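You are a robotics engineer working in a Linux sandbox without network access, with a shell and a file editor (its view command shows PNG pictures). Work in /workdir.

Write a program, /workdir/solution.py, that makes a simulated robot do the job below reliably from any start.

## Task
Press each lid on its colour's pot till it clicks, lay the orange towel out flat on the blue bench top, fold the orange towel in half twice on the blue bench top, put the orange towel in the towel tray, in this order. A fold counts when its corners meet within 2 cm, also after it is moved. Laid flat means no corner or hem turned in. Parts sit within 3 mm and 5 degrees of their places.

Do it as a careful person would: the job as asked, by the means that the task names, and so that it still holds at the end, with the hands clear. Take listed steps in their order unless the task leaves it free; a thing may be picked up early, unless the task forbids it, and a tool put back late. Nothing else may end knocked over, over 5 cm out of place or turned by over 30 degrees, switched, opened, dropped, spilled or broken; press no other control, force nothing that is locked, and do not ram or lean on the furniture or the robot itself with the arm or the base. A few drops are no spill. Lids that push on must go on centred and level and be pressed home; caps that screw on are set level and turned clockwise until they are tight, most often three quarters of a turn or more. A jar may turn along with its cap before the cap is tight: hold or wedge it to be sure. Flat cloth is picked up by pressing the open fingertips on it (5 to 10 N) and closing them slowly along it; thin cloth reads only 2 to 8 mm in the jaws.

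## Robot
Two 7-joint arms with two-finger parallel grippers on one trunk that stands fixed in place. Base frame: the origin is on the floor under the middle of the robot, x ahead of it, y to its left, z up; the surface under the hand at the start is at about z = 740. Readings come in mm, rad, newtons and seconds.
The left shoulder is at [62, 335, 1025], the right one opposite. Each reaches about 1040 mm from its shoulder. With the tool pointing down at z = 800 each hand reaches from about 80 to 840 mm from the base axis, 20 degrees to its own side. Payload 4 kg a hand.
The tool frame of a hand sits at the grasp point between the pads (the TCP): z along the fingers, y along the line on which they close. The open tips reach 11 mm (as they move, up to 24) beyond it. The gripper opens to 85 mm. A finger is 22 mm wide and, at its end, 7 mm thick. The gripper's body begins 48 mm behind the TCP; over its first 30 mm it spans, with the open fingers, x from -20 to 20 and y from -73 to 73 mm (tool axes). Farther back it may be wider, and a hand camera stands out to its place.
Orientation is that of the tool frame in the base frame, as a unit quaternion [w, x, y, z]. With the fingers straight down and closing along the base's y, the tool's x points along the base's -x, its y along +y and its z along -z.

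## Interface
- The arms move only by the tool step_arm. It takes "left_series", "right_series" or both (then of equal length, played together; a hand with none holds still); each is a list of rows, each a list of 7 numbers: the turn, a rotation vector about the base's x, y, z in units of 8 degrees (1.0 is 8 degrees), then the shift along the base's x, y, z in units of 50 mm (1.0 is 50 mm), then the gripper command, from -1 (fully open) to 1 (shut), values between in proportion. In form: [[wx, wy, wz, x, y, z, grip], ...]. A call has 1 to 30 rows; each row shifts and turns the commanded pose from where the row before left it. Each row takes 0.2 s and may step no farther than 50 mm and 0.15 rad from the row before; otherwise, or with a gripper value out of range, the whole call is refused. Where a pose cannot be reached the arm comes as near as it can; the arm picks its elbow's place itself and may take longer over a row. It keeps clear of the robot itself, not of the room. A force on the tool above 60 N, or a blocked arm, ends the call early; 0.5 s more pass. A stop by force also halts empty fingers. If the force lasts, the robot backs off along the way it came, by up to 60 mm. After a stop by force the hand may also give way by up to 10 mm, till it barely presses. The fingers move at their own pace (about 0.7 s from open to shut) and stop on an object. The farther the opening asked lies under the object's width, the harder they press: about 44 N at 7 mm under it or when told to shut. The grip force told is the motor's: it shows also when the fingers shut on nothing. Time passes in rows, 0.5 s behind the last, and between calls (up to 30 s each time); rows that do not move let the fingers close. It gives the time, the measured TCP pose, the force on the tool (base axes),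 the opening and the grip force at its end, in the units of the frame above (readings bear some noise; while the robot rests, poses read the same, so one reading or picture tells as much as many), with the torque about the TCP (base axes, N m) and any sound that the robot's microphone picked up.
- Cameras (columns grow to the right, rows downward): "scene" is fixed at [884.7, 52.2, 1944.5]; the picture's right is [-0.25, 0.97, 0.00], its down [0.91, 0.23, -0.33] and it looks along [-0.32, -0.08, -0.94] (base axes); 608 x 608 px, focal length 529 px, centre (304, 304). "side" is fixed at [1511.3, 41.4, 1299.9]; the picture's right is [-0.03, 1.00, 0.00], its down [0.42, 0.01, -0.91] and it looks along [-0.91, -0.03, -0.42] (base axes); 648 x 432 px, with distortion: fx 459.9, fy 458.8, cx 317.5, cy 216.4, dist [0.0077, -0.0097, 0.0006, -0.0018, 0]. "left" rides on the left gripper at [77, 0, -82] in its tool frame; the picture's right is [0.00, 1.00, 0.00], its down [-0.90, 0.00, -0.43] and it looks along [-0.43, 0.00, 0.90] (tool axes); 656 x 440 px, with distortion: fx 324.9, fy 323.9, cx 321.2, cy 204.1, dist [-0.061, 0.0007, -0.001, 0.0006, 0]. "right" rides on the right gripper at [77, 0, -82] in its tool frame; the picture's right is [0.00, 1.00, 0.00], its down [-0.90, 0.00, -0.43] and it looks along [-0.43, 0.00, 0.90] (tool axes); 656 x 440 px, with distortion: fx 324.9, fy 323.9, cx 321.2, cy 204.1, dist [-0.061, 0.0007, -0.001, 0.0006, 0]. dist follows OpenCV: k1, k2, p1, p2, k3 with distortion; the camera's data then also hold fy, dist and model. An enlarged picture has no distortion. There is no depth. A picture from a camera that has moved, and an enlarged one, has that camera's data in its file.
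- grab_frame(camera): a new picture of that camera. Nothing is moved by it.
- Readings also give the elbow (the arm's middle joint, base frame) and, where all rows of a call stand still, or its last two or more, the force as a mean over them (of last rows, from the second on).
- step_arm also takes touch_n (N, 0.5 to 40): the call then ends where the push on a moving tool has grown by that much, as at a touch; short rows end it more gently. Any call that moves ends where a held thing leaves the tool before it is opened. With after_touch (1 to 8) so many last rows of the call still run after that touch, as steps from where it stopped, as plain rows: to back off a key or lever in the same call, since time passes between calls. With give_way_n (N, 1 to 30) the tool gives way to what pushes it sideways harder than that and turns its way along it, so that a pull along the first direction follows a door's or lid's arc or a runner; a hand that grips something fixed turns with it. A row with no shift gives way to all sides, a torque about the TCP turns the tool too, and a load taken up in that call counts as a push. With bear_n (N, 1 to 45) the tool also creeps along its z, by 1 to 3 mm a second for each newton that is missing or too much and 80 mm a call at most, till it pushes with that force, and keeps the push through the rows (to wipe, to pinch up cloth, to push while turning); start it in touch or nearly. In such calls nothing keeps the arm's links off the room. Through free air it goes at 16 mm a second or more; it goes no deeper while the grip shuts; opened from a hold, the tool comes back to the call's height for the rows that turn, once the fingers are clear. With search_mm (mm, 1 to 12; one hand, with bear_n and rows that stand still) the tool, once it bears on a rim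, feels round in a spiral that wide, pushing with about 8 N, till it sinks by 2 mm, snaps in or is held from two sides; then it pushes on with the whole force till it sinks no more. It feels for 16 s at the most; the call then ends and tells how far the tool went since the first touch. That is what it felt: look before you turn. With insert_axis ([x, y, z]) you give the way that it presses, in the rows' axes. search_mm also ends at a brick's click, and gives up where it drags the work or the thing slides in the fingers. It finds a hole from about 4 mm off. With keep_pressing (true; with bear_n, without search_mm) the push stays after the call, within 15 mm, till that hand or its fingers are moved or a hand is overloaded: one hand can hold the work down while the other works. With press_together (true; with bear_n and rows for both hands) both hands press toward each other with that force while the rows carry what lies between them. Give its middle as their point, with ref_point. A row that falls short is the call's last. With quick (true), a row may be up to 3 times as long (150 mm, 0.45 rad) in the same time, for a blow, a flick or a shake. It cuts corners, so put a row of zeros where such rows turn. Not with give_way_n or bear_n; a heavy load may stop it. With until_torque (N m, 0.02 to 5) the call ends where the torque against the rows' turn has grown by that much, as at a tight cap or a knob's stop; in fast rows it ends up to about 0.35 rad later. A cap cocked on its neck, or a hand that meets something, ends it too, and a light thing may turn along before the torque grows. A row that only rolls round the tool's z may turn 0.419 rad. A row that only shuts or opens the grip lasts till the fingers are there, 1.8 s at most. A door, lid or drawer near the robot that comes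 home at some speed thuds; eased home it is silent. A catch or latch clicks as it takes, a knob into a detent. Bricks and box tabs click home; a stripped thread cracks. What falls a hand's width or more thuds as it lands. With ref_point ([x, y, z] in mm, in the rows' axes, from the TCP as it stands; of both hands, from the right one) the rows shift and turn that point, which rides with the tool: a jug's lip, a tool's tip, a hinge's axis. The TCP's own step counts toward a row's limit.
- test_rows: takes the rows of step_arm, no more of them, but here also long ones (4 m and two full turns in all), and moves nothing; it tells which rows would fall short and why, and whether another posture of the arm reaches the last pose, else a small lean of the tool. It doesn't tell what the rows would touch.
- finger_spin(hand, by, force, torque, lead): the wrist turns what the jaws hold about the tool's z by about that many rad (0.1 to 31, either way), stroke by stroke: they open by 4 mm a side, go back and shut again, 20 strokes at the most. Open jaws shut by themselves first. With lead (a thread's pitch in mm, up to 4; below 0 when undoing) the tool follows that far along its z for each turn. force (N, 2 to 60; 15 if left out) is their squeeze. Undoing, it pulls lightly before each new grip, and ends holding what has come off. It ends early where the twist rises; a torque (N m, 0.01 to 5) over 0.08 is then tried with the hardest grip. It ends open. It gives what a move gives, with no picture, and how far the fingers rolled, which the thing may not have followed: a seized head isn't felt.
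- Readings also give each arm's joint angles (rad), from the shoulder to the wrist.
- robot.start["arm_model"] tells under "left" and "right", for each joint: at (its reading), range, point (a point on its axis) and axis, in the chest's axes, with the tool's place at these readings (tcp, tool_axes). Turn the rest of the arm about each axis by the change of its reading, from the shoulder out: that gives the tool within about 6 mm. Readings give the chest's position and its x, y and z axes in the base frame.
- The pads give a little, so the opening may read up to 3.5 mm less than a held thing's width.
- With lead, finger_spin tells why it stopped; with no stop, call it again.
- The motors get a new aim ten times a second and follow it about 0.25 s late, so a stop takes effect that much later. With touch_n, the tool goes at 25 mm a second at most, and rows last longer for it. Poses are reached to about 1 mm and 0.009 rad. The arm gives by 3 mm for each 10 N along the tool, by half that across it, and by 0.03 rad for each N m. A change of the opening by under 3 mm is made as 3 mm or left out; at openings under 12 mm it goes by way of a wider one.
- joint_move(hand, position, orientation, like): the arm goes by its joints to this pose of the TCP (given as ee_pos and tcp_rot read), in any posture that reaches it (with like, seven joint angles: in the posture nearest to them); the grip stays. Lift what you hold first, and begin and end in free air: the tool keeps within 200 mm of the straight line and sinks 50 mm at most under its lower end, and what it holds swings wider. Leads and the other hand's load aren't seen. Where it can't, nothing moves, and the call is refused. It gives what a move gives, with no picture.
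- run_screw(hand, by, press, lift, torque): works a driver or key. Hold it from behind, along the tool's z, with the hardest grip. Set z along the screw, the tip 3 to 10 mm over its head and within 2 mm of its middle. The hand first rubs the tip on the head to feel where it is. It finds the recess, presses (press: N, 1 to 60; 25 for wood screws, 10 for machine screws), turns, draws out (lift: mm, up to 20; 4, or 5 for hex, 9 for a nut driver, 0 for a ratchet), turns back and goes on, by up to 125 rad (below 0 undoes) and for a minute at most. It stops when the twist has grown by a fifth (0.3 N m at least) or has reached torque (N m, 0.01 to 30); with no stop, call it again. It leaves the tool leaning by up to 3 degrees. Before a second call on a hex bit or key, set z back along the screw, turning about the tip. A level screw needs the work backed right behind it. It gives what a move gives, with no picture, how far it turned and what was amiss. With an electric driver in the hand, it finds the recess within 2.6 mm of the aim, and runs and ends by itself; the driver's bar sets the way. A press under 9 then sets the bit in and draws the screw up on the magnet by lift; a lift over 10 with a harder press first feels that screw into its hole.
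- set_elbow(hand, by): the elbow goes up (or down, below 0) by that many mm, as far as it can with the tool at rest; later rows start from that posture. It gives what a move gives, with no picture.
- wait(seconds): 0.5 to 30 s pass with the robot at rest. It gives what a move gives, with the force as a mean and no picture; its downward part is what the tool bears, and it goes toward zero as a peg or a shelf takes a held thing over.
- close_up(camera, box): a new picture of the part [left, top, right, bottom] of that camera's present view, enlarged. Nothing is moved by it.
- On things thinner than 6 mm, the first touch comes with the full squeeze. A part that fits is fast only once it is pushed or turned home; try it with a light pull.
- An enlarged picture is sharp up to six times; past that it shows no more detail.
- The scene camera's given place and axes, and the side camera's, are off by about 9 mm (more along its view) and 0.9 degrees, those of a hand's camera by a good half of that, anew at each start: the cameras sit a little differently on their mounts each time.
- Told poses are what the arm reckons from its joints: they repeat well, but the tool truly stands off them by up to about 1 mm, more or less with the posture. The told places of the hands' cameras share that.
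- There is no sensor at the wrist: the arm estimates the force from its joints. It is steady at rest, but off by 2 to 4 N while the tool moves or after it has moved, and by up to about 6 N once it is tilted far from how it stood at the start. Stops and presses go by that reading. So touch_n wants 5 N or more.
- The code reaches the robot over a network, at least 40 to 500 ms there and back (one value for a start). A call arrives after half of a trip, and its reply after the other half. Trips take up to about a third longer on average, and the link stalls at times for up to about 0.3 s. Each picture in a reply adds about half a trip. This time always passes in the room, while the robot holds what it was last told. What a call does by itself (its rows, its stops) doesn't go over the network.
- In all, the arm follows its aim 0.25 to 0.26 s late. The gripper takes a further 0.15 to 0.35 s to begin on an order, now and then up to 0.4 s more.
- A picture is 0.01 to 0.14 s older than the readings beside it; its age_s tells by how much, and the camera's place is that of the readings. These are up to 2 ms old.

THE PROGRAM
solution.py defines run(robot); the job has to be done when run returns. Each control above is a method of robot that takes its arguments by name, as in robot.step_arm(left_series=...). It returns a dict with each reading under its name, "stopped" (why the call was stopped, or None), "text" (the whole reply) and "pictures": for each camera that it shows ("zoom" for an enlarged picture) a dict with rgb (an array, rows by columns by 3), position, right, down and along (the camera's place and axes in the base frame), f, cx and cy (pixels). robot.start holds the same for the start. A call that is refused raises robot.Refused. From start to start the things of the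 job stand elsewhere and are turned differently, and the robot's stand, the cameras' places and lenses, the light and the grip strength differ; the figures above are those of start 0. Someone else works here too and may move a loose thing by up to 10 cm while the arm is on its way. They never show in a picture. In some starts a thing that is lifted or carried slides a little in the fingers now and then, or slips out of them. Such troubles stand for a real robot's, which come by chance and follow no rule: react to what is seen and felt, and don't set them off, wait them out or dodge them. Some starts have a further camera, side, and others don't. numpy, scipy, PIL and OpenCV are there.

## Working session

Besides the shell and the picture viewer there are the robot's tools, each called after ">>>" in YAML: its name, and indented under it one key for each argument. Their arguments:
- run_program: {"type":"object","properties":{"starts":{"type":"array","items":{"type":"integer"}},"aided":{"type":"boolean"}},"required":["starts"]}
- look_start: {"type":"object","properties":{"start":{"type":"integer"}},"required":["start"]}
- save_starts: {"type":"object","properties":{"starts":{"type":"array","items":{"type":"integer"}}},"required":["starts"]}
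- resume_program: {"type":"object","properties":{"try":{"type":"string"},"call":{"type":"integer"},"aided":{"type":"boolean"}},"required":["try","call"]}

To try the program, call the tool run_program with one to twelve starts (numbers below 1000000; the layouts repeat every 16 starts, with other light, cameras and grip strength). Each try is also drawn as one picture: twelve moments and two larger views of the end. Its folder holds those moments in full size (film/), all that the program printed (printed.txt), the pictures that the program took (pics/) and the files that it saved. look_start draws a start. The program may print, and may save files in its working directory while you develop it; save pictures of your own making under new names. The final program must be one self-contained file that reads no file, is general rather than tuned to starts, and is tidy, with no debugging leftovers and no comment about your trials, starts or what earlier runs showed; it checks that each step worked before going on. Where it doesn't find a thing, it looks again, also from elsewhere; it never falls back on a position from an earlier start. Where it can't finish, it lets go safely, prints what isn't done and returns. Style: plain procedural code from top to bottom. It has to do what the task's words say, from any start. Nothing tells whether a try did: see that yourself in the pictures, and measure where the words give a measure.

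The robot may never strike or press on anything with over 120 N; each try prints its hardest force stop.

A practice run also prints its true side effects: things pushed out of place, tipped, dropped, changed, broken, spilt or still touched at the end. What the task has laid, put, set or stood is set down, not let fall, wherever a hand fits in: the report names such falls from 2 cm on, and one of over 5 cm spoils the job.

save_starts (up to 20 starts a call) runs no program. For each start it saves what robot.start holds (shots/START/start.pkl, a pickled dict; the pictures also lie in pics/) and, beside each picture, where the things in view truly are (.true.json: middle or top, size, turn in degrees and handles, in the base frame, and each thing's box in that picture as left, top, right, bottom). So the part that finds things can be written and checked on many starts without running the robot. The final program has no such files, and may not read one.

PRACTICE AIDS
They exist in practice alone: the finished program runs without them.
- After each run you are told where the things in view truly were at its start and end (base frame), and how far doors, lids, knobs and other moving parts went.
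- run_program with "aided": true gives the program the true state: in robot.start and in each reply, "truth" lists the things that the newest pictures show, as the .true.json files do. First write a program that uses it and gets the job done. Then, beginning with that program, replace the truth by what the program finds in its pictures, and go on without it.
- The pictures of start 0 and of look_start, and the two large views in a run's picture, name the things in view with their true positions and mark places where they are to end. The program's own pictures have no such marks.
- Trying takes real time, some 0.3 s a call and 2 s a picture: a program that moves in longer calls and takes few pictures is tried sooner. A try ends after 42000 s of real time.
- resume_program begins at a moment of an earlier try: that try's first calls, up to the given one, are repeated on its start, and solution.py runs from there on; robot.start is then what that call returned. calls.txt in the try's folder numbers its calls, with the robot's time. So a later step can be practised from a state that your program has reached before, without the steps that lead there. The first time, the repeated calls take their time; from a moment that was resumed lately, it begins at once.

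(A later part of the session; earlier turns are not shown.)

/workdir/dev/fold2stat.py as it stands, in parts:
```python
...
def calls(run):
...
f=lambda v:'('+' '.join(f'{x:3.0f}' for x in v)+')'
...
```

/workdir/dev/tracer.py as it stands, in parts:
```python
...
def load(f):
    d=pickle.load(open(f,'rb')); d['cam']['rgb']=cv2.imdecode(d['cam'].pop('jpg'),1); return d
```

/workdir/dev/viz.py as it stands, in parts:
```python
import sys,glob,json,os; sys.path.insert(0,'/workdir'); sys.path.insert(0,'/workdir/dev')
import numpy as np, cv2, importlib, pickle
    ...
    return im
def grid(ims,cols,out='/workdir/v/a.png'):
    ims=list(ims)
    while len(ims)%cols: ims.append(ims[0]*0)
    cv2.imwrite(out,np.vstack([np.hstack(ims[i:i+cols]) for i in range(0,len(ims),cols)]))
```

```bash
cd /workdir && cat src/30_lids.py; cat src/20_seeing.py
```

```text
# ---------------------------------------------------------------- pots and lids

PAINTS = {"red": (1, 10, 0.42), "yellow": (50, 12, 0.55), "green": (110, 30, 0.35), "purple": (270, 28, 0.35)}
POT_TOP, PAINT_RADIUS = BENCH + 46, 17.9
LID_MIDDLE, LID_RADIUS = BENCH + 9, 24.5
LID_SINK = 6.2   # a lid that has come down this far from its pot's top sits over the rim all round
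POT_SIDE_SPOTS = [(480, -420), (720, -420), (420, -620), (650, -620), (450, -220), (720, -220)]


def discs(view, colour, z, radius, tolerance):
    """Centres of the round patches of a colour that would have about that radius at the level z."""
    mask = tinted(view["hsv"], *PAINTS[colour]).astype(np.uint8)
    centres = []
    for outline in outlines(cv2.morphologyEx(mask, cv2.MORPH_OPEN, np.ones((3, 3))), 120):
        centre, size, scatter = fit_circle(on_level(view, outline, z))
        if abs(size / radius - 1) < tolerance and scatter < 0.055 * radius:
            centres.append(centre)
    return centres


def ring(place, radius, z):
    return [np.append(place + radius * heading(angle), z) for angle in range(0, 360, 15)]


def open_pots(view, colour):
    """Centres of the patches of paint of a colour; the white rim round them tells them from lids."""
    def saturation(centre, radius):
        return np.median(sample(view, view["hsv"][..., 1], ring(centre, radius, POT_TOP)))

    return [centre for centre in discs(view, colour, POT_TOP, PAINT_RADIUS, 0.13)
            if saturation(centre, PAINT_RADIUS + 3) < 0.62 * saturation(centre, 5)]


def lid_at(view, colour, place):
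    """Whether a lid's colour shows all round a place on the bench."""
    return sample(view, tinted(view["hsv"], *PAINTS[colour][:2], 0.2), ring(place, 17, BENCH + 12)).mean() > 0.8


def nearest(places, to, within):
    close = [place for place in places if length(place - to) < within]
    return min(close, key=lambda place: length(place - to)) if close else None


def note_lids(view):
    """Remembers the lids that lie on the bench in this view; gives those seen."""
    seen = {}
    for colour in PAINTS:
        for centre in discs(view, colour, LID_MIDDLE, LID_RADIUS + 0.7, 0.09):
            if all(length(centre - pot) > 45 for pot in state["pots"].values()):
                seen[colour] = centre
    state["lids"].update(seen)
    return seen


def find_pots():
    pots = state["pots"]
    for turn in (0, 70, -70):
        for spot in POT_SIDE_SPOTS:
            view = look("right", spot, POT_TOP, 420, turn)
            for colour in PAINTS:
                for centre in open_pots(view, colour):
                    pots.setdefault(colour, centre)
            if len(pots) == len(PAINTS):
                return
    raise Trouble("not all pots were found")


def calibrate(hand, viewpoints):
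    """Finds how a hand's camera sits on its mount by looking at the open pots from several sides.

    The right hand also measures where the pots stand; the left one takes their places as given.
    """
    colours = list(PAINTS)
    pots = np.array([state["pots"][colour] for colour in colours])
    sightings = []
    for count, (offset, distance, turn) in enumerate(viewpoints, 1):
        view = look(hand, pots.mean(0) + offset, POT_TOP, distance, turn)
        for index, colour in enumerate(colours):
            centre = nearest(open_pots(view, colour), pots[index], 35)
            if centre is not None:
                sightings.append((index, view, np.append(centre, POT_TOP) - view["place"]))
        if count >= 5 and len(sightings) >= 16:
            break
    if len(sightings) < 6:
        raise Trouble(f"the {hand} camera does not see the pots")

    def misfit(guess):
        misses = [guess[:3] / 20, guess[3:6] * 40, guess[6:] * (0.001 if hand == "right" else 10)]
        for index, view, ray in sightings:
            place = view["place"] + view["tool"] @ guess[:3]
            ray = Rotation.from_rotvec(view["tool"] @ guess[3:6]).apply(ray)
            hit = place + ray * (POT_TOP - place[2]) / ray[2]
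            misses.append(hit[:2] - pots[index] - guess[6:].reshape(-1, 2)[index])
        return np.concatenate(misses)

    best = least_squares(misfit, np.zeros(6 + pots.size), x_scale="jac", loss="soft_l1").x
    note('calib', hand, len(sightings), np.round(best[:3], 1), np.round(np.degrees(best[3:6]), 2), 'rms', misfit(best)[14:].std().round(2), np.round(pots + best[6:].reshape(-1, 2), 1).tolist())  #dev
    mount[hand] = best[:6]
    state["pots"] = dict(zip(colours, pots + best[6:].reshape(-1, 2)))


def survey():
    state.update(pots={}, lids={})
    find_pots()
    calibrate("right", [((0, -70), 190, -90), ((0, 40), 260, -80), ((0, 0), 380, 0), ((0, -40), 230, 90),
                        ((0, 70), 190, 80), ((70, 0), 220, 40), ((-70, 0), 220, -40)])
    for spot in POT_SIDE_SPOTS[:2]:
        note_lids(look("right", spot, BENCH, 430))
    park("right")
    move({"right": shifted(aim["right"], [-100, -60, 0])})
    calibrate("left", [((0, 0), 330, 0), ((0, 20), 230, -50), ((0, 0), 280, 60), ((-40, 30), 200, 10),
                       ((60, 30), 260, -20), ((0, 60), 300, 30), ((-60, 0), 320, -60)])
    park("left")


def find_lid(colour):
    """Looks round until the lid is seen on the bench: where it lay last, then all over this side."""
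    spots = [state["lids"].pop(colour)] if colour in state["lids"] else []
    for turn in (0, 70, -70):
        for spot in spots + POT_SIDE_SPOTS:
            if colour in note_lids(look("right", spot, BENCH, 430, turn)):
                return
    raise Trouble(f"the {colour} lid was not found")


def lid_grip(colour):
    """The pose that takes a lid by its rim with the most room for the fingers.

    A far lid is reached by leaning about the closing line, which keeps it level between the pads.
    """
    lid = state["lids"][colour]
    pots = np.array(list(state["pots"].values()))
    middle, along = pots.mean(0), np.linalg.svd(pots - pots.mean(0))[2][0]
    rack = [(middle + along * way, 32, 42) for way in np.arange(-140, 141, 20)]
    others = [(place, LID_RADIUS, 42) for name, place in state["lids"].items() if name != colour]
    obstacles = rack + others + [(pot, LID_RADIUS + 8, 68) for pot in pots]
    choices = []
    for turn in range(-90, 91, 10):
        yaw = bearing("right", lid) + 180 + turn
        closing, across = heading(yaw + 90), heading(yaw + 180)
        room = min(length(np.maximum(np.abs([(place - lid) @ closing, (place - lid) @ across]) - [span, 11], 0))
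                   - radius for place, radius, span in obstacles)
        for lean in range(0, 46, 3):
            at = pose(lid, BENCH + 2.5 + 11 * np.sin(np.radians(lean)), yaw, 64, lean * across)
            at[:3] -= tool_axes(at)[:, 2] * tip_reach(2 * LID_RADIUS)
            if within_reach("right", at) and within_reach("right", shifted(at, [0, 0, 90])):
                choices.append((min(room, 15) - 0.3 * lean - 0.02 * abs(turn), at))
                break
    if not choices:
        raise Trouble(f"the {colour} lid is out of reach")
    return max(choices, key=lambda choice: choice[0])[1]


def holds_lid():
    return abs(reading("right", "gripper_width") - 2 * LID_RADIUS + 1) < 4


def pick_lid(colour):
    """Takes a lid off the bench; gives the pose it was taken in, or None."""
    if colour not in state["lids"]:
        find_lid(colour)
    for _ in range(4):
        expected = state["lids"][colour]
        travel("right", shifted(lid_grip(colour), [0, 0, 90], OPEN))
        if colour not in note_lids(snap("right")):
            if not any(colour in note_lids(look("right", expected, BENCH, 240, turn)) for turn in (60, -60)):
                find_lid(colour)
        if length(state["lids"][colour] - expected) > 15:
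            continue
        grip = lid_grip(colour)
        note('lid', colour, np.round(state['lids'][colour], 1), np.round(grip, 1))  #dev
        travel("right", shifted(grip, [0, 0, 24]), height=grip[2] + 70)
        if lid_at(snap("right"), colour, state["lids"][colour]):
            break
    else:
        return None
    move({"right": grip}, step=5, touch_n=7)
    if reading("right", "ee_pos")[2] < grip[2] + 4:
        set_opening(["right"], 0)
        if holds_lid():
            return grip
        set_opening(["right"], grip[6])
    move({"right": shifted(aim["right"], [0, 0, 90])})
    return None


def bring_lid(colour, grip):
    """Carries the held lid over its pot; gives the pose that has it level with the pot's top, or None."""
    lid, pot = state["lids"][colour], state["pots"][colour]
    turn = wrap(bearing("right", pot) - bearing("right", lid))
    spin = Rotation.from_euler("z", turn, degrees=True).as_matrix()[:2, :2]
    seat = pose(pot + spin @ (grip[:2] - lid), grip[2] + POT_TOP - BENCH, grip[5] + turn, 0, spin @ grip[3:5])
    lifted = shifted(aim["right"], [0, 0, POT_TOP - BENCH + 12])
    if not (move({"right": lifted}, {"right": shifted(seat, [*(45 * heading(seat[5])), 14])}, step=30) and holds_lid()):
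        return None
    seen = nearest(open_pots(snap("right"), colour), pot, 120)
    note('pot', colour, np.round(pot, 1), seen)  #dev
    if seen is not None and length(seen - pot) > 3:
        seat = shifted(seat, seen - pot)
        state["pots"][colour] = seen
    seat = shifted(seat, inject(colour))  #dev
    arrived = move({"right": shifted(seat, [0, 0, 12])}, {"right": shifted(seat, [0, 0, 3])}, step=15)
    return seat if arrived and holds_lid() else None


def seat_lid(seat):
    """Lowers the lid onto its pot, and feels round on the rim if need be; tells whether it sank over the rim."""
    if move({"right": shifted(seat, [0, 0, -13])}, step=2, touch_n=6):
        return False
    deep_enough = max(seat[2], aim["right"][2] - 0.5) - LID_SINK
    if aim["right"][2] > deep_enough and not state["clicked"]:
        move({"right": aim["right"], "rows": 2}, bear_n=10, search_mm=4, insert_axis=[0, 0, -1])
    note('seated', round(seat[2] - aim['right'][2], 1), np.round(aim['right'][:2] - seat[:2], 1))  #dev
    return state["clicked"] or (aim["right"][2] < deep_enough and length(aim["right"][:2] - seat[:2]) < 6)


def put_lid_back(grip):
    above, near, down = ({"right": shifted(grip, [0, 0, rise], 0)} for rise in (POT_TOP - BENCH + 16, 18, -3))
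    move({"right": shifted(aim["right"], [0, 0, 20])}, above, near, step=25)
    move(down, step=3, touch_n=6)


def press_lid_home(colour):
    """Presses the middle of a seated lid with the shut fingertips, harder and harder; tells whether it clicked."""
    pot = state["pots"][colour]
    on_top = pose(pot, POT_TOP + 5 + tip_reach(0), bearing("right", pot) + 180, 0)
    if not travel("right", shifted(on_top, [0, 0, 30]), height=on_top[2] + 30):
        return False
    set_opening(["right"], 0)
    move({"right": shifted(on_top, [0, 0, 8])}, step=15)
    move({"right": shifted(on_top, [0, 0, -3])}, step=3, touch_n=6)
    for _ in range(10):
        if state["clicked"] or reading("right", "ft_force")[2] > 47:
            break
        if not move({"right": shifted(aim["right"], [0, 0, -3])}, step=1.5):
            break
    move({"right": shifted(on_top, [0, 0, 60])})
    return state["clicked"]


def cap_pot(colour):
    """Puts a lid on its pot and presses it till it clicks; a lid that does not seat is set down and taken afresh."""
    for _ in range(6):
        grip = pick_lid(colour)
        if grip is None:
            continue
        seat = bring_lid(colour, grip)
        state["clicked"] = False
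        seated = seat is not None and seat_lid(seat)
        if not seated and holds_lid():
            put_lid_back(grip)
        set_opening(["right"], grip[6])
        move({"right": shifted(aim["right"], [0, 0, 45 if seated else 90])})
        if seated and (state["clicked"] or press_lid_home(colour) or press_lid_home(colour)):
            del state["lids"][colour]
            tell(f"The {colour} lid has clicked onto its pot.")
            return
    raise Trouble(f"the {colour} lid did not click onto its pot")


def cap_pots():
    survey()
    for colour in PAINTS:
        cap_pot(colour)
    park("right")
def inject(colour):  #dev
    if not state.get('inject') or colour in state.setdefault('injected', []): return [0, 0]  #dev
    state['injected'].append(colour); way = state['inject'] * heading(np.random.default_rng().uniform(0, 360)); note('inject', np.round(way, 1)); return way  #dev


# ---------------------------------------------------------------- seeing

def view_pose(hand, target, distance, turn, slant):
    """The pose whose camera looks at a point from that distance and slant, as far as the arm's reach lets it."""
    outward = bearing(hand, target)
    for extra in range(0, 60, 3):
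        lean = (23 - slant) * heading(outward + turn) + extra * heading(outward)
        at = pose((0, 0), 0, outward + 180 + turn, OPEN, lean)
        at[:3] = target - tool_axes(at) @ (CAMERA_PLACE + distance * SIGHT_LINE)
        if within_reach(hand, at):
            break
    return at


def view_from(camera, shift=(0, 0, 0), turn=(0, 0, 0)):
    """A new picture, with the camera's told place and axes put right by a shift and a turn."""
    picture = state["robot"].grab_frame(camera=camera)["pictures"][camera]
    told_axes = np.column_stack([picture["right"], picture["down"], picture["along"]])
    smooth = cv2.GaussianBlur(picture["rgb"], (0, 0), 0.8).astype(np.float32) / 255
    return {
        "rgb": smooth, "hsv": cv2.cvtColor(smooth, cv2.COLOR_RGB2HSV),
        "place": np.array(picture["position"]) + shift, "axes": Rotation.from_rotvec(turn).as_matrix() @ told_axes,
        "lens": np.array([[picture["f"], 0, picture["cx"]],
                          [0, picture.get("fy", picture["f"]), picture["cy"]], [0, 0, 1]], float),
        "distortion": np.array(picture.get("dist", np.zeros(5)), float)}


def snap(hand):
    move({hand: aim[hand]})
    tool = measured_axes(hand)
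    return dict(view_from(hand, tool @ mount[hand][:3], tool @ mount[hand][3:]), tool=tool)


def look(hand, place, z, distance, turn=0.0, slant=0.0):
    travel(hand, view_pose(hand, np.array([place[0], place[1], z]), distance, turn, slant))
    return snap(hand)


def on_level(view, pixels, z):
    """Where the rays through these pixels meet the level z."""
    flat = cv2.undistortPoints(np.reshape(pixels, (-1, 1, 2)).astype(float), view["lens"], view["distortion"])
    rays = np.column_stack([flat[:, 0], np.ones(len(flat))]) @ view["axes"].T
    return view["place"][:2] + rays[:, :2] * (z - view["place"][2]) / np.minimum(rays[:, 2:], -0.05)


def to_pixels(view, points):
    local = (np.reshape(points, (-1, 3)) - view["place"]) @ view["axes"]
    flat = local[:, :2] / np.maximum(local[:, 2:], 1.0)
    square = np.minimum((flat ** 2).sum(1, keepdims=True), 3.0)
    k1, k2, p1, p2, k3 = view["distortion"]
    bent = flat * (1 + square * (k1 + square * (k2 + square * k3)) + 2 * flat @ [[p2], [p1]]) + square * [p2, p1]
    return bent * np.diag(view["lens"])[:2] + view["lens"][:2, 2]


def sample(view, image, points):
    """The values of an image of this view at some points of the room."""
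    columns, rows = np.round(to_pixels(view, points)).astype(int).T
    return image[rows.clip(0, image.shape[0] - 1), columns.clip(0, image.shape[1] - 1)]


def outlines(mask, least_area):
    found = cv2.findContours(mask.astype(np.uint8), cv2.RETR_EXTERNAL, cv2.CHAIN_APPROX_NONE)[0]
    return [outline[:, 0] for outline in found if cv2.contourArea(outline) > least_area]


def tinted(hsv, hue, spread, least_saturation):
    return (np.abs(wrap(hsv[..., 0] - hue)) < spread) & (hsv[..., 1] > least_saturation) & (hsv[..., 2] > 0.1)


def fit_circle(points):
    """Centre, radius and scatter of the circle through some points."""
    middle = points.mean(0)
    offsets = points - middle
    terms = np.column_stack([2 * offsets, np.ones(len(points))])
    centre = middle + np.linalg.lstsq(terms, (offsets ** 2).sum(1), rcond=None)[0][:2]
    radii = np.linalg.norm(points - centre, axis=1)
    return centre, radii.mean(), radii.std()
```

```bash
cd /workdir && cat > dev/gripz2.py <<'E'
"""first right grips of fold 2: depth of the pin in each layer, and the layers' offset when hanging / laid"""
import sys,glob,re,numpy as np
from fold2stat import calls,f
rows=[]
for run in sorted(sum([glob.glob('/workdir/runs/'+a) for a in sys.argv[1:]],[])):
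    try: C=calls(run)
    except FileNotFoundError: continue
    top=None
    for i,c in enumerate(C):
        if c['tw'] is None: continue
        if any(n=='STAGE flat' for n in c['notes']): top=set(np.argsort(c['tw'][:,0])[:2])
        if any(n=='STAGE fold1' for n in c['notes']) and top:
            o=o0=c['tw']; R=set(np.argsort(o[:,1])[:2])
            try: T=(R&top).pop(); B=(R-top).pop(); t=(top-R).pop(); b=({0,1,2,3}-R-top).pop()
            except KeyError: continue
            n=0; line=None; slack=0
            for d in C[i+1:]:
                N=' '.join(d['notes']); o=d['tw']
                if 'LOST' in N: break
                if "slack" in N: slack+=N.count("('right'")
                if 'REPORT down' in N: p,w=d['P']['r']; n+=1; dT=w/2-(o[T]-p)[1]; dB=w/2-(o[B]-p)[1]; xin=(p-o[T])[0]; zT=o[T][2]; pl,wl=d['P']['l']; lx=(pl-o[B])[0]-wl/2; ly=(pl-o[B])[1]
                if 'REPORT shut' in N: ws=d['P']['r'][1]; wls=d['P']['l'][1]; dts=o[t]-o[b]-(o0[t]-o0[b])
                if 'REPORT eased' in N: de=o[t]-o[b]-(o0[t]-o0[b])
                if ('REPORT hanging' in N or 'Z base hang' in N) and n==1:
                    p,w=d['P']['r']; h=o[t]-o[b]; line=f"{run[-12:-9]}/{run[-3:]} dT{dT:3.0f} dB{dB:3.0f} x{xin:3.0f} zT{zT:3.0f} L{lx:4.0f}{ly:3.0f} wl{wls:4.1f}/{d['P']['l'][1]:4.1f} ws{ws:4.1f} sl{slack} w{w} T{f(o[T]-p)} B{f(o[B]-p)} t-b0{f(o0[t]-o0[b])} hang{f(h)}"
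                if line and ('REPORT station' in N or 'Z base laid' in N): rows.append((dT,line+f' laid{f(o[t]-o[b])}')); break
for r in sorted(rows): print(r[1])
E
cd dev && python3 gripz2.py '09*' '1[01]*'; cd ..; for d in src_0{79,80,95,97} src_1*; do echo $d $(grep -h "EDGE_DEPTH =" $d/70_fold.py | cut -c1-20); done
```

```text
097/142 dT-254 dB-254 x 10 zT  1 L 187-270 wl 6.3/ 2.4 ws 7.7 sl1 w4.5 T(-14 -21 -275) B(-23 -15 -272) t-b0( -7  21   4) hang(  7  -1  -3) laid(  6   0  -6)
114/173 dT 20 dB 40 x 16 zT  1 L 184 39 wl 7.2/ 2.3 ws 3.0 sl0 w2.7 T( -7  -1 -12) B(  3  -2 -25) t-b0( 17  18  -8) hang( 22 -10 -17) laid( 18  -6   2)
097/139 dT 21 dB 38 x -2 zT 23 L 180 30 wl 2.8/ 2.4 ws 7.2 sl0 w3.2 T( -3   1   3) B(  3  -1 -15) t-b0( -4   3   1) hang( -4  46  -2) laid( -5  10  -6)
114/179 dT 22 dB 40 x  1 zT 15 L 190 31 wl 2.3/ 2.0 ws 4.9 sl0 w2.3 T(  2   1  -5) B( -2  -1 -24) t-b0( -6   5   3) hang(-20  27   3) laid(-25  14   1)
108/146 dT 25 dB 38 x  2 zT 24 L 192 29 wl 2.3/ 2.3 ws 7.6 sl0 w2.9 T( -6   2   4) B( -4   0 -27) t-b0(  1   4   3) hang(  2  11  -1) laid( -2   2  -8)
116/186 dT 31 dB 34 x 16 zT  7 L 191 25 wl 2.0/ 2.0 ws 4.0 sl0 w3.2 T( -6   1  -2) B(  8  -2 -23) t-b0(  5  -6  14) hang( -7  25  16) laid( -3  29 -12)
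114/169 dT 33 dB 39 x 12 zT  2 L 186 26 wl 4.4/ 2.1 ws 7.1 sl0 w4.8 T( -4  -2 -21) B(  1  -2 -26) t-b0( -3   1   2) hang( -1   6  -1) laid( -5   7  -6)
114/170 dT 33 dB 41 x 13 zT  1 L 189 38 wl 2.4/ 2.4 ws 8.4 sl1 w3.3 T(  4  -2 -14) B(  5  -3 -26) t-b0( -6   4   7) hang(-12  -3  -1) laid(-10  10  -9)
112/151 dT 34 dB 39 x 11 zT 14 L 185 25 wl 3.3/ 2.3 ws 5.9 sl0 w5.0 T(  6  -3  -3) B( -2  -2 -27) t-b0( -2   2   2) hang(  0   5   1) laid( -5  20   0)
113/163 dT 34 dB 38 x 11 zT  1 L 182 28 wl 2.8/ 2.5 ws 3.1 sl0 w3.1 T(  1  -1 -12) B(  5  -3 -26) t-b0( -5  -3   0) hang(-34  -4  33) laid(-46  45  -3)
116/185 dT 35 dB 37 x 12 zT  2 L 185 24 wl 3.5/ 3.2 ws 6.8 sl0 w4.3 T( -0  -2 -21) B(  4  -2 -25) t-b0( -3  -1   2) hang( -2   1   1) laid(-16  10  -3)
112/139 dT 35 dB 39 x 14 zT  1 L 183 28 wl 2.8/ 2.4 ws 7.6 sl3 w5.2 T( -3  -2 -25) B(  0  -3 -28) t-b0( -2   4   1) hang( -7  28   0) laid( -7  10   0)
108/151 dT 35 dB 38 x 11 zT  4 L 189 34 wl 2.3/ 2.3 ws 4.3 sl0 w3.6 T(  5  -0  -6) B(  3  -2 -24) t-b0( -2  -1   1) hang(-10   5  14) laid( -1  21  -4)
114/178 dT 36 dB 37 x 10 zT 10 L 190 29 wl 2.3/ 2.3 ws 3.0 sl0 w3.0 T( -8   1   1) B(  5  -0  -5) t-b0(  0   3   2) hang( -7  29  -3) laid(  1   3  -1)
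114/169 dT 36 dB 38 x 15 zT  2 L 186 22 wl 2.3/ 2.3 ws 7.6 sl0 w4.4 T( -6  -2 -20) B(  0  -2 -23) t-b0(  0   3   3) hang( -5   3   2) laid( -4   5  -4)
116/190 dT 36 dB 39 x 15 zT  5 L 191 29 wl 2.9/ 2.3 ws 8.1 sl1 w3.2 T( -2  -2 -20) B(  3  -2 -25) t-b0( -3   3   6) hang( -5   7   1) laid( -7   4  -4)
112/140 dT 36 dB 39 x 13 zT  3 L 182 33 wl 3.2/ 2.3 ws 8.4 sl0 w4.9 T( -2  -1 -19) B(  3  -3 -24) t-b0( -2   3   3) hang(  3  11   5) laid( -6  12   0)
116/182 dT 36 dB 34 x 12 zT 15 L 180 23 wl 2.4/ 2.4 ws 2.8 sl0 w2.4 T( -5   0   2) B(  0  -1 -15) t-b0( -2  -5  14) hang(-31  21  40) laid(-37  47  -2)
097/136 dT 36 dB 39 x 16 zT  4 L 184 30 wl 2.7/ 2.4 ws 3.2 sl0 w3.2 T( -3   0   5) B(  7  -4 -23) t-b0( -5   0   0) hang(  3  -2   5) laid( -7  14   6)
114/179 dT 37 dB 36 x 13 zT  1 L 179 30 wl 2.9/ 2.3 ws 2.9 sl0 w2.9 T( -1  -0 -12) B(  3  -1 -24) t-b0( -6  -4   2) hang(-12  17  -5) laid( -9   6 -10)
116/187 dT 37 dB 24 x 13 zT  1 L 177 15 wl 2.4/ 1.9 ws 6.0 sl1 w4.3 T( -4  -3 -23) B(  6  -3 -27) t-b0( -3   2   5) hang( -3  24   9) laid( -2  16   0)
116/181 dT 37 dB 36 x 17 zT  3 L 185 18 wl 7.7/ 2.4 ws 4.8 sl0 w4.1 T( -4  -2 -23) B(  3  -2 -27) t-b0( -5   1   1) hang( -2   1  -2) laid( -2   4  -2)
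108/144 dT 37 dB 37 x 13 zT  4 L 183 29 wl 9.6/ 2.8 ws 8.1 sl0 w5.3 T( -3  -1 -17) B(  1  -2 -22) t-b0( -2   1   5) hang( -6   3   3) laid( -6   9  -1)
108/150 dT 38 dB 39 x 13 zT  4 L 192 30 wl 2.3/ 2.3 ws 8.8 sl0 w6.0 T( -6  -2 -12) B(148 -116 -230) t-b0( -5  -2   1) hang(-160  36  19) laid(-182  34  -1)
097/137 dT 38 dB 40 x 12 zT  2 L 184 25 wl13.6/ 2.0 ws10.4 sl1 w3.2 T(  1  -2 -22) B(  4  -2 -22) t-b0( -1  -1   1) hang( -7   4   2) laid( -5  10  -8)
112/144 dT 38 dB 38 x 14 zT  4 L 182 26 wl 7.1/ 2.5 ws 8.7 sl1 w4.3 T( -3  -1 -19) B(  2  -3 -25) t-b0( -2   2   1) hang( -8  -1   5) laid( -7  10   0)
112/144 dT 38 dB 40 x 13 zT  5 L 184 28 wl 7.8/ 2.8 ws 8.1 sl1 w4.7 T( -2  -2 -19) B(  2  -3 -26) t-b0( -3  -1   2) hang( -5  18   3) laid( -6  14  -1)
108/154 dT 38 dB 41 x 13 zT  2 L 186 29 wl 6.5/ 2.4 ws 6.5 sl0 w4.8 T( -2  -3 -22) B(  2  -4 -26) t-b0( -2   1   1) hang( -1   4   1) laid( -3   9  -3)
108/152 dT 38 dB 39 x 15 zT 10 L 180 32 wl 3.2/ 2.2 ws 7.9 sl0 w7.2 T( -4  -4 -10) B(204 -116 -237) t-b0( -6   2   1) hang(-89 -12  24) laid(-105  77  -4)
114/178 dT 38 dB 38 x 11 zT  6 L 190 26 wl 2.3/ 2.3 ws 8.0 sl1 w4.9 T( -4  -2 -22) B(  3  -2 -26) t-b0(  1   2   1) hang( -1   2   2) laid( -2   6  -1)
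118/227 dT 38 dB 41 x 12 zT  1 L 182 31 wl 8.8/ 2.4 ws 5.3 sl1 w3.2 T( -6  -1 -18) B(  2  -2 -25) t-b0( -8   0   1) hang(-18   0  13) laid(-24  21  -1)
108/153 dT 38 dB 40 x 12 zT  1 L 184 30 wl 3.1/ 2.9 ws 6.7 sl0 w4.3 T( -0  -2 -22) B(  3  -2 -25) t-b0( -4   0   1) hang(  7   4   1) laid( -7  19  -3)
114/171 dT 38 dB 33 x 11 zT 12 L 181 26 wl 3.0/ 2.2 ws 8.1 sl1 w2.2 T(  8  -1  -7) B(  8  -3 -26) t-b0( -4  -5   0) hang(-37  -2  33) laid(-39  57  16)
108/155 dT 38 dB 31 x 14 zT  2 L 187 24 wl 6.0/ 2.4 ws 5.2 sl0 w3.2 T( -2  -2 -25) B(  9  -3 -15) t-b0( -4  -6   0) hang( -5  23  24) laid(-12  37   4)
116/184 dT 38 dB 36 x 12 zT  3 L 181 32 wl 3.1/ 2.1 ws 4.0 sl0 w4.0 T( -0  -2 -22) B(  6  -2 -26) t-b0( -7   0   2) hang( -2  14  -1) laid(  2  10  -4)
097/140 dT 39 dB 40 x 12 zT  3 L 192 31 wl 2.3/ 2.3 ws 4.9 sl0 w4.3 T( -2  -2 -21) B(  6  -2 -21) t-b0( -2   2   2) hang( -3  24  10) laid(-10  32   0)
114/174 dT 39 dB 42 x 13 zT  4 L 188 34 wl 2.9/ 2.4 ws 6.0 sl0 w3.6 T( -1  -2 -19) B(  6  -1 -25) t-b0( -5   2   4) hang( -5   3   2) laid( -7   6  -5)
114/170 dT 39 dB 40 x 13 zT  2 L 183 28 wl 6.3/ 2.1 ws 6.0 sl0 w3.9 T( -0  -2 -20) B(  4  -2 -26) t-b0( -4  -1   2) hang(-10  11   5) laid(-11  11  -3)
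113/166 dT 39 dB 40 x 14 zT  5 L 192 30 wl 2.9/ 2.3 ws 7.5 sl0 w3.9 T( -0  -2 -19) B(  4  -4 -25) t-b0( -5   2   4) hang( -5  -1   2) laid( -6   5   0)
112/146 dT 39 dB 36 x 16 zT 10 L 185 22 wl 3.2/ 2.0 ws 2.9 sl0 w2.3 T( -4   0  -7) B(  4  -2 -23) t-b0( -1  -2   2) hang(  2  15  54) laid( 36 130   0)
097/136 dT 39 dB 40 x 15 zT  5 L 181 29 wl 5.1/ 2.4 ws 6.5 sl0 w4.9 T( -2  -2 -24) B(  6  -4 -26) t-b0( -4   2   2) hang(  1   2  -2) laid( -3   5  -2)
112/138 dT 39 dB 43 x 14 zT  2 L 185 32 wl 4.4/ 2.9 ws 6.0 sl0 w4.4 T(  1  -4 -22) B(  4  -4 -26) t-b0( -2   0   1) hang( -3  14  -2) laid( -3   6   0)
114/168 dT 39 dB 38 x 15 zT  3 L 179 31 wl 2.7/ 2.4 ws 4.1 sl0 w3.7 T( -0  -1 -21) B(  6  -1 -25) t-b0( -5   2   2) hang( -6   0   0) laid(-20   3  -4)
116/183 dT 39 dB 37 x 16 zT  3 L 188 26 wl 2.1/ 2.1 ws 6.0 sl0 w3.9 T( -6  -1 -20) B( -2  -2 -26) t-b0( -6   0   3) hang( -6   1   0) laid(-10   6  -2)
113/159 dT 39 dB 39 x 16 zT  5 L 184 28 wl 2.4/ 1.9 ws 7.2 sl0 w3.5 T( -4  -1 -22) B(  5  -3 -26) t-b0( -4   3   1) hang( -2   1  -2) laid( -3   5  -2)
118/225 dT 40 dB 42 x 15 zT  5 L 183 34 wl10.1/ 2.7 ws 4.7 sl0 w4.3 T( -7  -1 -20) B( -1   0 -27) t-b0( -3   1   2) hang(-21  10  10) laid(-28  24   1)
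113/167 dT 40 dB 39 x 16 zT  3 L 188 25 wl 6.5/ 2.0 ws 6.8 sl0 w3.2 T( -4  -1 -23) B( -0  -2 -29) t-b0( -4   1   1) hang(  5  13   0) laid( -2   8  -3)
108/149 dT 40 dB 38 x 14 zT  3 L 182 26 wl 2.9/ 2.4 ws 4.5 sl0 w4.0 T( -4  -1 -23) B(  2  -2 -26) t-b0( -4   0   1) hang(  0   2  -1) laid( -3  10  -4)
097/133 dT 40 dB 39 x 15 zT  3 L 183 28 wl 2.3/ 1.9 ws 6.1 sl0 w4.6 T( -4  -2 -24) B(  4  -3 -26) t-b0( -5  -1   1) hang(  7  10  -2) laid( -4   9  -6)
114/176 dT 40 dB 40 x 12 zT  9 L 181 28 wl 6.0/ 2.4 ws 6.0 sl0 w4.0 T( -2  -2 -21) B(  4  -2 -23) t-b0( -2   3   1) hang( -2  21   3) laid( -8  20   2)
113/161 dT 40 dB 39 x 14 zT  4 L 186 29 wl 2.9/ 2.9 ws 7.3 sl0 w4.0 T( -6  -0 -21) B( -2  -2 -28) t-b0( -3   1   1) hang( -2   7   5) laid( -4  14  -3)
113/158 dT 41 dB 41 x 16 zT  3 L 193 27 wl 2.4/ 1.9 ws 6.5 sl1 w4.1 T( -2  -3 -24) B(  6  -5 -27) t-b0( -7   1   5) hang( -7   9   9) laid(-11  15  -3)
118/238 dT 41 dB 44 x 15 zT  3 L 194 31 wl 2.9/ 2.3 ws 5.9 sl2 w5.2 T( -9  -2 -14) B(  4 -14 -34) t-b0( -3   2   4) hang( -2   7  -2) laid( -2   4  -5)
108/145 dT 41 dB 42 x 13 zT  3 L 187 27 wl 3.7/ 1.9 ws 7.8 sl1 w5.3 T( -6  -1 -21) B( -2  -2 -26) t-b0( -3   3   1) hang( -7  -1   2) laid( -6   8  -4)
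112/153 dT 41 dB 31 x 14 zT  1 L 193 15 wl 3.6/ 1.9 ws 4.1 sl0 w4.1 T( -1  -2 -22) B(  4  -3 -26) t-b0(-10 -10   0) hang(  2  11  16) laid(-10  32   0)
118/239 dT 41 dB 42 x 12 zT  5 L 185 28 wl 8.7/ 2.9 ws 6.1 sl1 w4.3 T( -3  -2 -20) B(  5  -2 -22) t-b0( -4   0   1) hang( -4  -1  -2) laid( -2   2  -1)
113/165 dT 41 dB 39 x 14 zT  3 L 183 25 wl 2.5/ 2.5 ws 6.4 sl0 w4.5 T( -2  -2 -23) B(  8  -3 -25) t-b0( -4   0   2) hang( -9  -7   7) laid(-11  16  -5)
097/141 dT 41 dB 32 x 11 zT  1 L 194 25 wl 5.5/ 2.1 ws 3.9 sl0 w3.7 T( -2  -2 -19) B(  2  -4 -26) t-b0(-18 -12  -1) hang(  5  12  20) laid(-17  44  -3)
097/141 dT 41 dB 32 x 11 zT  1 L 194 25 wl 5.5/ 2.1 ws 3.9 sl1 w3.7 T( -2  -2 -19) B(  2  -4 -26) t-b0(-18 -19   0) hang(  5  12  20) laid(-17  44  -3)
114/177 dT 41 dB 39 x 13 zT  5 L 185 25 wl 4.5/ 2.9 ws 4.8 sl0 w4.5 T( -6  -1 -20) B( -2  -1 -26) t-b0( -3  -1   1) hang( -6   0  10) laid( -9  35   0)
112/152 dT 41 dB 38 x 13 zT  2 L 181 28 wl 2.5/ 2.5 ws 3.6 sl0 w3.2 T( -0  -2 -22) B(  6  -3 -22) t-b0( -8   2   1) hang( 10   6  -3) laid( -8  21   0)
114/171 dT 41 dB 33 x 12 zT  2 L 181 26 wl 4.1/ 2.2 ws 3.7 sl0 w3.7 T( -4  -1 -23) B(  5  -1 -15) t-b0( -6  -2   0) hang(  1  -4  12) laid( -5  21   1)
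114/174 dT 41 dB 42 x 11 zT 10 L 183 32 wl 4.8/ 1.9 ws 7.2 sl3 w4.0 T( -1  -2 -22) B(  5  -2 -27) t-b0(  6  -6  17) hang( -6  28  12) laid(  2  15   0)
097/142 dT 42 dB 42 x 16 zT  4 L 184 26 wl 6.3/ 2.4 ws 7.7 sl1 w4.5 T( -2  -2 -22) B(  5  -3 -25) t-b0( -4   0   4) hang( -9   6   3) laid(-13  17  -3)
112/141 dT 42 dB 40 x 16 zT  4 L 183 35 wl10.3/ 2.8 ws 7.1 sl0 w4.8 T( -2  -2 -20) B(  3  -3 -24) t-b0( -3   0   1) hang(-13  14   3) laid(-24  19 -20)
097/135 dT 42 dB 44 x 16 zT  7 L 188 26 wl 2.5/ 2.2 ws 4.7 sl1 w4.0 T( -5  -0 -20) B(  5  -2 -22) t-b0( -3   3   1) hang(  1  18   3) laid( -6   9   0)
097/134 dT 42 dB 39 x 15 zT  5 L 185 25 wl 2.9/ 1.9 ws 4.0 sl1 w3.2 T( -6  -1 -19) B(  1  -2 -26) t-b0(  5 -14  10) hang( 10  66  26) laid(  5  43   0)
118/232 dT 42 dB 42 x 18 zT  3 L 186 32 wl 3.6/ 2.1 ws 6.3 sl1 w3.9 T( -3  -2 -23) B(  4  -2 -27) t-b0( -2  -3   0) hang(-14   2  17) laid(-13  31  15)
118/233 dT 42 dB 44 x 13 zT  2 L 186 26 wl 2.3/ 2.3 ws 3.5 sl0 w3.5 T( -3  -3 -20) B(  1  -3 -26) t-b0( -4   1   1) hang(-17  17  10) laid(-16  31   2)
118/229 dT 43 dB 41 x 17 zT  3 L 185 24 wl 2.9/ 2.3 ws 4.4 sl0 w4.4 T( -5  -3 -24) B(  2  -2 -26) t-b0( -7  -2   1) hang( -9  -5  10) laid(-16  12  -3)
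118/231 dT 44 dB 44 x 12 zT  3 L 186 27 wl 7.2/ 2.9 ws10.4 sl2 w3.2 T( -6  -2 -12) B(  0  -3 -27) t-b0(  2   0   2) hang(-21   6  12) laid(-17  20  -4)
118/224 dT 45 dB 43 x 17 zT  3 L 189 22 wl 2.4/ 1.9 ws 4.0 sl1 w3.2 T( -6  -2 -19) B(  1  -3 -28) t-b0( -3   1   4) hang(-13 -11  14) laid(-18  16  -4)
src_079 EDGE_DEPTH = 31.0
src_080 EDGE_DEPTH = 31.0
src_095 EDGE_DEPTH = 36.0
src_097 EDGE_DEPTH = 41.0
src_108 EDGE_DEPTH = 39.0
src_112 EDGE_DEPTH = 40.0
src_113 EDGE_DEPTH = 40.0
src_114 EDGE_DEPTH = 40.0
src_116 EDGE_DEPTH = 46.0
src_117 EDGE_DEPTH = 43.0
```

```bash
cd /workdir && grep -v "^     towel" runs/118_start236/trace.txt | cut -c1-200 | sed -n '/calib left/,$p' | grep -v "q=" | head -120; grep "calib" runs/118_start236/trace.txt runs/118_start226/trace.txt
```

```text
## calib left 19 [ 5.  -3.3 -4.8] [-0.4  -0.28  0.12] rms 0.49 [[454.9, -350.1], [530.9, -350.3], [607.0, -350.6], [682.8, -350.7]]
47 step cross<travel left_=20 t=79.8 real=53
48 step cross<travel right=8 t=82.8 real=54
49 step snap<pick_lid right=1 t=83.7 real=55
50 grab view_from<snap<pick_lid<cap_pot camer=right
51 step cross<travel right=8 t=86.2 real=57
52 step snap<pick_lid right=1 t=87.1 real=57
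53 grab view_from<snap<pick_lid<cap_pot camer=right
54 step cross<travel right=23 t=92.8 real=61
55 step snap<look right=1 t=93.6 real=61
56 grab view_from<snap<look camer=right
57 step cross<travel right=20 t=98.7 real=65
58 step snap<look right=1 t=99.6 real=65
59 grab view_from<snap<look camer=right
60 step cross<travel right=11 t=102.8 real=67
61 step snap<look right=1 t=103.7 real=68
62 grab view_from<snap<look<find_lid camer=right
63 step cross<travel right=11 t=107.1 real=70
64 step snap<pick_lid right=1 t=107.9 real=70
65 grab view_from<snap<pick_lid<cap_pot camer=right
66 step cross<travel right=8 t=110.5 real=72
67 step snap<pick_lid right=1 t=111.3 real=73
68 grab view_from<snap<pick_lid<cap_pot camer=right
69 step cross<travel right=23 t=117.0 real=76
70 step snap<look right=1 t=117.9 real=77
71 grab view_from<snap<look camer=right
72 step cross<travel right=21 t=123.0 real=80
73 step snap<look right=1 t=123.8 real=80
74 grab view_from<snap<look camer=right
75 step cross<travel right=11 t=127.0 real=83
76 step snap<look right=1 t=128.6 real=84
77 grab view_from<snap<look<find_lid camer=right
78 step cross<travel right=11 t=131.9 real=86
79 step snap<pick_lid right=1 t=132.7 real=87
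80 grab view_from<snap<pick_lid<cap_pot camer=right
81 step cross<travel right=8 t=135.2 real=88
82 step snap<pick_lid right=1 t=136.1 real=89
83 grab view_from<snap<pick_lid<cap_pot camer=right
84 step cross<travel right=23 t=141.7 real=93
85 step snap<look right=1 t=142.5 real=93
86 grab view_from<snap<look camer=right
87 step cross<travel right=21 t=147.7 real=97
88 step snap<look right=1 t=148.5 real=97
89 grab view_from<snap<look camer=right
90 step cross<travel right=11 t=151.7 real=99
91 step snap<look right=1 t=152.5 real=100
92 grab view_from<snap<look<find_lid camer=right
93 step cross<travel right=11 t=155.7 real=102
94 step snap<pick_lid right=1 t=156.5 real=102
95 grab view_from<snap<pick_lid<cap_pot camer=right
96 step cross<travel right=7 t=159.1 real=104
97 step snap<pick_lid right=1 t=160.0 real=105
98 grab view_from<snap<pick_lid<cap_pot camer=right
99 step cross<travel right=23 t=165.6 real=108
100 step snap<look right=1 t=166.4 real=109
101 grab view_from<snap<look camer=right
102 step cross<travel right=21 t=171.6 real=112
103 step snap<look right=1 t=172.5 real=113
104 grab view_from<snap<look camer=right
105 step cross<travel right=11 t=175.6 real=116
106 step snap<look right=1 t=176.5 real=116
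107 grab view_from<snap<look<find_lid camer=right
108 step cross<travel right=11 t=179.8 real=118
109 step snap<pick_lid right=1 t=180.7 real=119
110 grab view_from<snap<pick_lid<cap_pot camer=right
111 step cross<travel right=8 t=183.2 real=121
112 step snap<pick_lid right=1 t=184.1 real=122
113 grab view_from<snap<pick_lid<cap_pot camer=right
114 step cross<travel right=23 t=189.6 real=125
115 step snap<look right=1 t=190.5 real=126
116 grab view_from<snap<look camer=right
117 step cross<travel right=20 t=195.4 real=130
118 step snap<look right=1 t=196.3 real=130
119 grab view_from<snap<look camer=right
120 step cross<travel right=11 t=199.4 real=133
121 step snap<look right=1 t=200.2 real=134
122 grab view_from<snap<look<find_lid camer=right
123 step cross<travel right=11 t=203.4 real=136
124 step snap<pick_lid right=1 t=204.3 real=137
125 grab view_from<snap<pick_lid<cap_pot camer=right
126 step cross<travel right=8 t=207.0 real=139
127 step snap<pick_lid right=1 t=207.8 real=140
128 grab view_from<snap<pick_lid<cap_pot camer=right
129 step cross<travel right=23 t=213.5 real=144
130 step snap<look right=1 t=214.4 real=144
131 grab view_from<snap<look camer=right
132 step cross<travel right=20 t=219.3 real=148
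133 step snap<look right=1 t=220.2 real=148
134 grab view_from<snap<look camer=right
135 step cross<travel right=11 t=223.3 real=151
136 step snap<look right=1 t=224.2 real=151
137 grab view_from<snap<look<find_lid camer=right
138 step cross<travel right=11 t=227.3 real=154
139 step snap<pick_lid right=1 t=228.2 real=154
140 grab view_from<snap<pick_lid<cap_pot camer=right
141 step cross<travel right=8 t=230.7 real=156
142 step snap<pick_lid right=1 t=231.6 real=157
143 grab view_from<snap<pick_lid<cap_pot camer=right
144 step cross<travel right=23 t=237.1 real=161
145 step snap<look right=1 t=238.0 real=162
146 grab view_from<snap<look camer=right
147 step cross<travel right=20 t=242.9 real=165
148 step snap<look right=1 t=243.8 real=166
149 grab view_from<snap<look camer=right
150 step cross<travel right=11 t=246.9 real=168
151 step snap<look right=1 t=247.8 real=169
152 grab view_from<snap<look<find_lid camer=right
153 step cross<travel right=11 t=250.9 real=172
154 step snap<pick_lid right=1 t=251.8 real=172
155 grab view_from<snap<pick_lid<cap_pot camer=right
156 step cross<travel right=8 t=254.4 real=174
157 step snap<pick_lid right=1 t=255.2 real=175
158 grab view_from<snap<pick_lid<cap_pot camer=right
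159 step cross<travel right=23 t=260.8 real=179
160 step snap<look right=1 t=261.7 real=179
161 grab view_from<snap<look camer=right
162 step cross<travel right=20 t=266.7 real=183
163 step snap<look right=1 t=267.6 real=183
164 grab view_from<snap<look camer=right
165 step cross<travel right=11 t=270.7 real=186
runs/118_start236/trace.txt:8 grab view_from<snap<look<calibrate camer=right
runs/118_start236/trace.txt:11 grab view_from<snap<look<calibrate camer=right
runs/118_start236/trace.txt:14 grab view_from<snap<look<calibrate camer=right
runs/118_start236/trace.txt:17 grab view_from<snap<look<calibrate camer=right
runs/118_start236/trace.txt:20 grab view_from<snap<look<calibrate camer=right
runs/118_start236/trace.txt:23 grab view_from<snap<look<calibrate camer=right
runs/118_start236/trace.txt:## calib right 18 [2.9 0.7 4. ] [-0.34  0.1   0.24] rms 0.08 [[454.9, -350.1], [530.9, -350.3], [607.0, -350.6], [682.8, -350.7]]
runs/118_start236/trace.txt:34 grab view_from<snap<look<calibrate camer=left
runs/118_start236/trace.txt:37 grab view_from<snap<look<calibrate camer=left
runs/118_start236/trace.txt:40 grab view_from<snap<look<calibrate camer=left
runs/118_start236/trace.txt:43 grab view_from<snap<look<calibrate camer=left
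runs/118_start236/trace.txt:46 grab view_from<snap<look<calibrate camer=left
runs/118_start236/trace.txt:## calib left 19 [ 5.  -3.3 -4.8] [-0.4  -0.28  0.12] rms 0.49 [[454.9, -350.1], [530.9, -350.3], [607.0, -350.6], [682.8, -350.7]]
runs/118_start226/trace.txt:20 grab view_from<snap<look<calibrate camer=right
runs/118_start226/trace.txt:23 grab view_from<snap<look<calibrate camer=right
runs/118_start226/trace.txt:26 grab view_from<snap<look<calibrate camer=right
runs/118_start226/trace.txt:29 grab view_from<snap<look<calibrate camer=right
runs/118_start226/trace.txt:32 grab view_from<snap<look<calibrate camer=right
runs/118_start226/trace.txt:35 grab view_from<snap<look<calibrate camer=right
runs/118_start226/trace.txt:## calib right 17 [-2.4 -3.2  3.8] [-0.35 -0.12 -0.23] rms 0.11 [[406.0, -251.2], [482.3, -251.0], [558.4, -250.7], [634.4, -250.5]]
runs/118_start226/trace.txt:46 grab view_from<snap<look<calibrate camer=left
runs/118_start226/trace.txt:49 grab view_from<snap<look<calibrate camer=left
runs/118_start226/trace.txt:52 grab view_from<snap<look<calibrate camer=left
runs/118_start226/trace.txt:55 grab view_from<snap<look<calibrate camer=left
runs/118_start226/trace.txt:58 grab view_from<snap<look<calibrate camer=left
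runs/118_start226/trace.txt:## calib left 18 [-2.6 -1.4 -7.3] [ 0.46 -0.51 -0.  ] rms 0.55 [[406.0, -251.2], [482.3, -251.0], [558.4, -250.7], [634.4, -250.5]]
```

```bash
cd /workdir && grep "## lid" runs/118_start236/trace.txt | head -5; ls runs/118_start226/*.pkl | tr '\n' ' ' | sed 's#runs/118_start226/##g'; cat > dev/lidfail.py <<'E'
import sys,glob; sys.path[:0]=['/workdir/dev','/workdir']
from viz import *
from solution import *
from tracer import load
import cv2
def tile(files,out):
    ims=[]
    for f in files:
        d=load(f); im=d['cam']['rgb'][...,::-1].copy(); cv2.putText(im,f[-16:],(5,20),0,0.7,(255,255,255),2); ims.append(im)
    while len(ims)%3: ims.append(ims[0]*0)
    cv2.imwrite(out,np.vstack([np.hstack(ims[i:i+3]) for i in range(0,len(ims),3)]))
a=sorted(glob.glob('/workdir/runs/118_start226/shot_*'))
tile([f'/workdir/runs/118_start236/shot_{n:03d}.pkl' for n in (50,53,56,59,62,65)]+a[-18:-12],'/workdir/v/a.png')
E
python3 dev/lidfail.py; sed -n 1,40p dev/viz.py
```

```text
shot_005.pkl shot_008.pkl shot_011.pkl shot_014.pkl shot_017.pkl shot_020.pkl shot_023.pkl shot_026.pkl shot_029.pkl shot_032.pkl shot_035.pkl shot_038.pkl shot_041.pkl shot_046.pkl shot_049.pkl shot_052.pkl shot_055.pkl shot_058.pkl shot_062.pkl shot_065.pkl shot_070.pkl shot_085.pkl shot_088.pkl shot_091.pkl shot_094.pkl shot_097.pkl shot_100.pkl shot_103.pkl shot_106.pkl shot_109.pkl shot_112.pkl shot_115.pkl shot_118.pkl shot_121.pkl shot_124.pkl shot_127.pkl shot_130.pkl shot_133.pkl shot_136.pkl import sys,glob,json,os; sys.path.insert(0,'/workdir'); sys.path.insert(0,'/workdir/dev')
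import numpy as np, cv2, importlib, pickle
import solution as s
from tracer import load
s.state.setdefault("near",200)
from scipy.spatial.transform import Rotation
def mkview(p,rgb,tool=np.eye(3),m=np.zeros(6)):
    sm=cv2.GaussianBlur(rgb,(0,0),.8).astype(np.float32)/255
    return dict(rgb=sm,hsv=cv2.cvtColor(sm,cv2.COLOR_RGB2HSV),tool=tool,place=np.array(p['position'])+tool@m[:3],axes=Rotation.from_rotvec(tool@m[3:]).as_matrix()@np.column_stack([p['right'],p['down'],p['along']]),
      lens=np.array([[p['f'],0,p['cx']],[0,p.get('fy',p['f']),p['cy']],[0,0,1]],float),distortion=np.array(p.get('dist',np.zeros(5)),float))
def shot(f):
    d=load(f); h=d['camera']; m=np.zeros(6); tool=np.eye(3)
    if h in s.HANDS:
        tool=Rotation.from_quat(np.roll(d['state'][h+'_tcp_rot'],-1)).as_matrix(); m=d.get('mount',{}).get(h,m)
    v=mkview(d['cam'],d['cam']['rgb'],tool,m); v['hand']=h; v['truth']={t['name']:t for t in d.get('truth') or []}; v['who']=d['who']; v['name']=f.split('/')[-2][4:].replace('start','s')+':'+f[-7:-4]
    return v
def draw(v,size=600,plan=None,centre=None,span=None):
    plan=plan or s.plan_of(v); im=np.ascontiguousarray((plan['rgb'][...,::-1]*255).astype(np.uint8))
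    P=lambda p:(int(round(p[1]-s.PLAN_ORIGIN[1])),int(round(p[0]-s.PLAN_ORIGIN[0])))
    for p in plan['outline']: im[P(p)[::-1]]=(255,0,0)
    for c in s.corners_of(plan):
        col=(0,255,0) if c['flaw']<1 else (0,0,255)
        cv2.line(im,P(c['tip']),P(c['tip']+45*c['hem']),col,2); cv2.line(im,P(c['tip']),P(c['tip']+45*c['side']),col,1)
        cv2.putText(im,f"{c['flaw']:.1f}/{np.argmax(c['flaws'])}",P(c['tip']-c['inward']*22+[0,-22]),0,.5,(0,0,0),2)
    t=v.get('truth',{}).get('orange towel')
    if t:
        for i,c in enumerate(t['own_corners']): cv2.circle(im,P(c),4,(255,0,255),-1 if c[2]<752 else 1)
    if centre is None:
        a=v['axes'][:,2]; centre=(v['place']+a*(742-v['place'][2])/a[2])[:2]
    span=span or min(700,(v['place'][2]-740)*1.6)
    k=size/span; c=P(centre); im=cv2.warpAffine(im,np.array([[k,0,size/2-k*c[0]],[0,k,size/2-k*c[1]]]),(size,size))
    cv2.putText(im,v.get('name',''),(4,16),0,.5,(0,255,255),2)
    return im
def grid(ims,cols,out='/workdir/v/a.png'):
    ims=list(ims)
    while len(ims)%cols: ims.append(ims[0]*0)
    cv2.imwrite(out,np.vstack([np.hstack(ims[i:i+cols]) for i in range(0,len(ims),cols)]))
```

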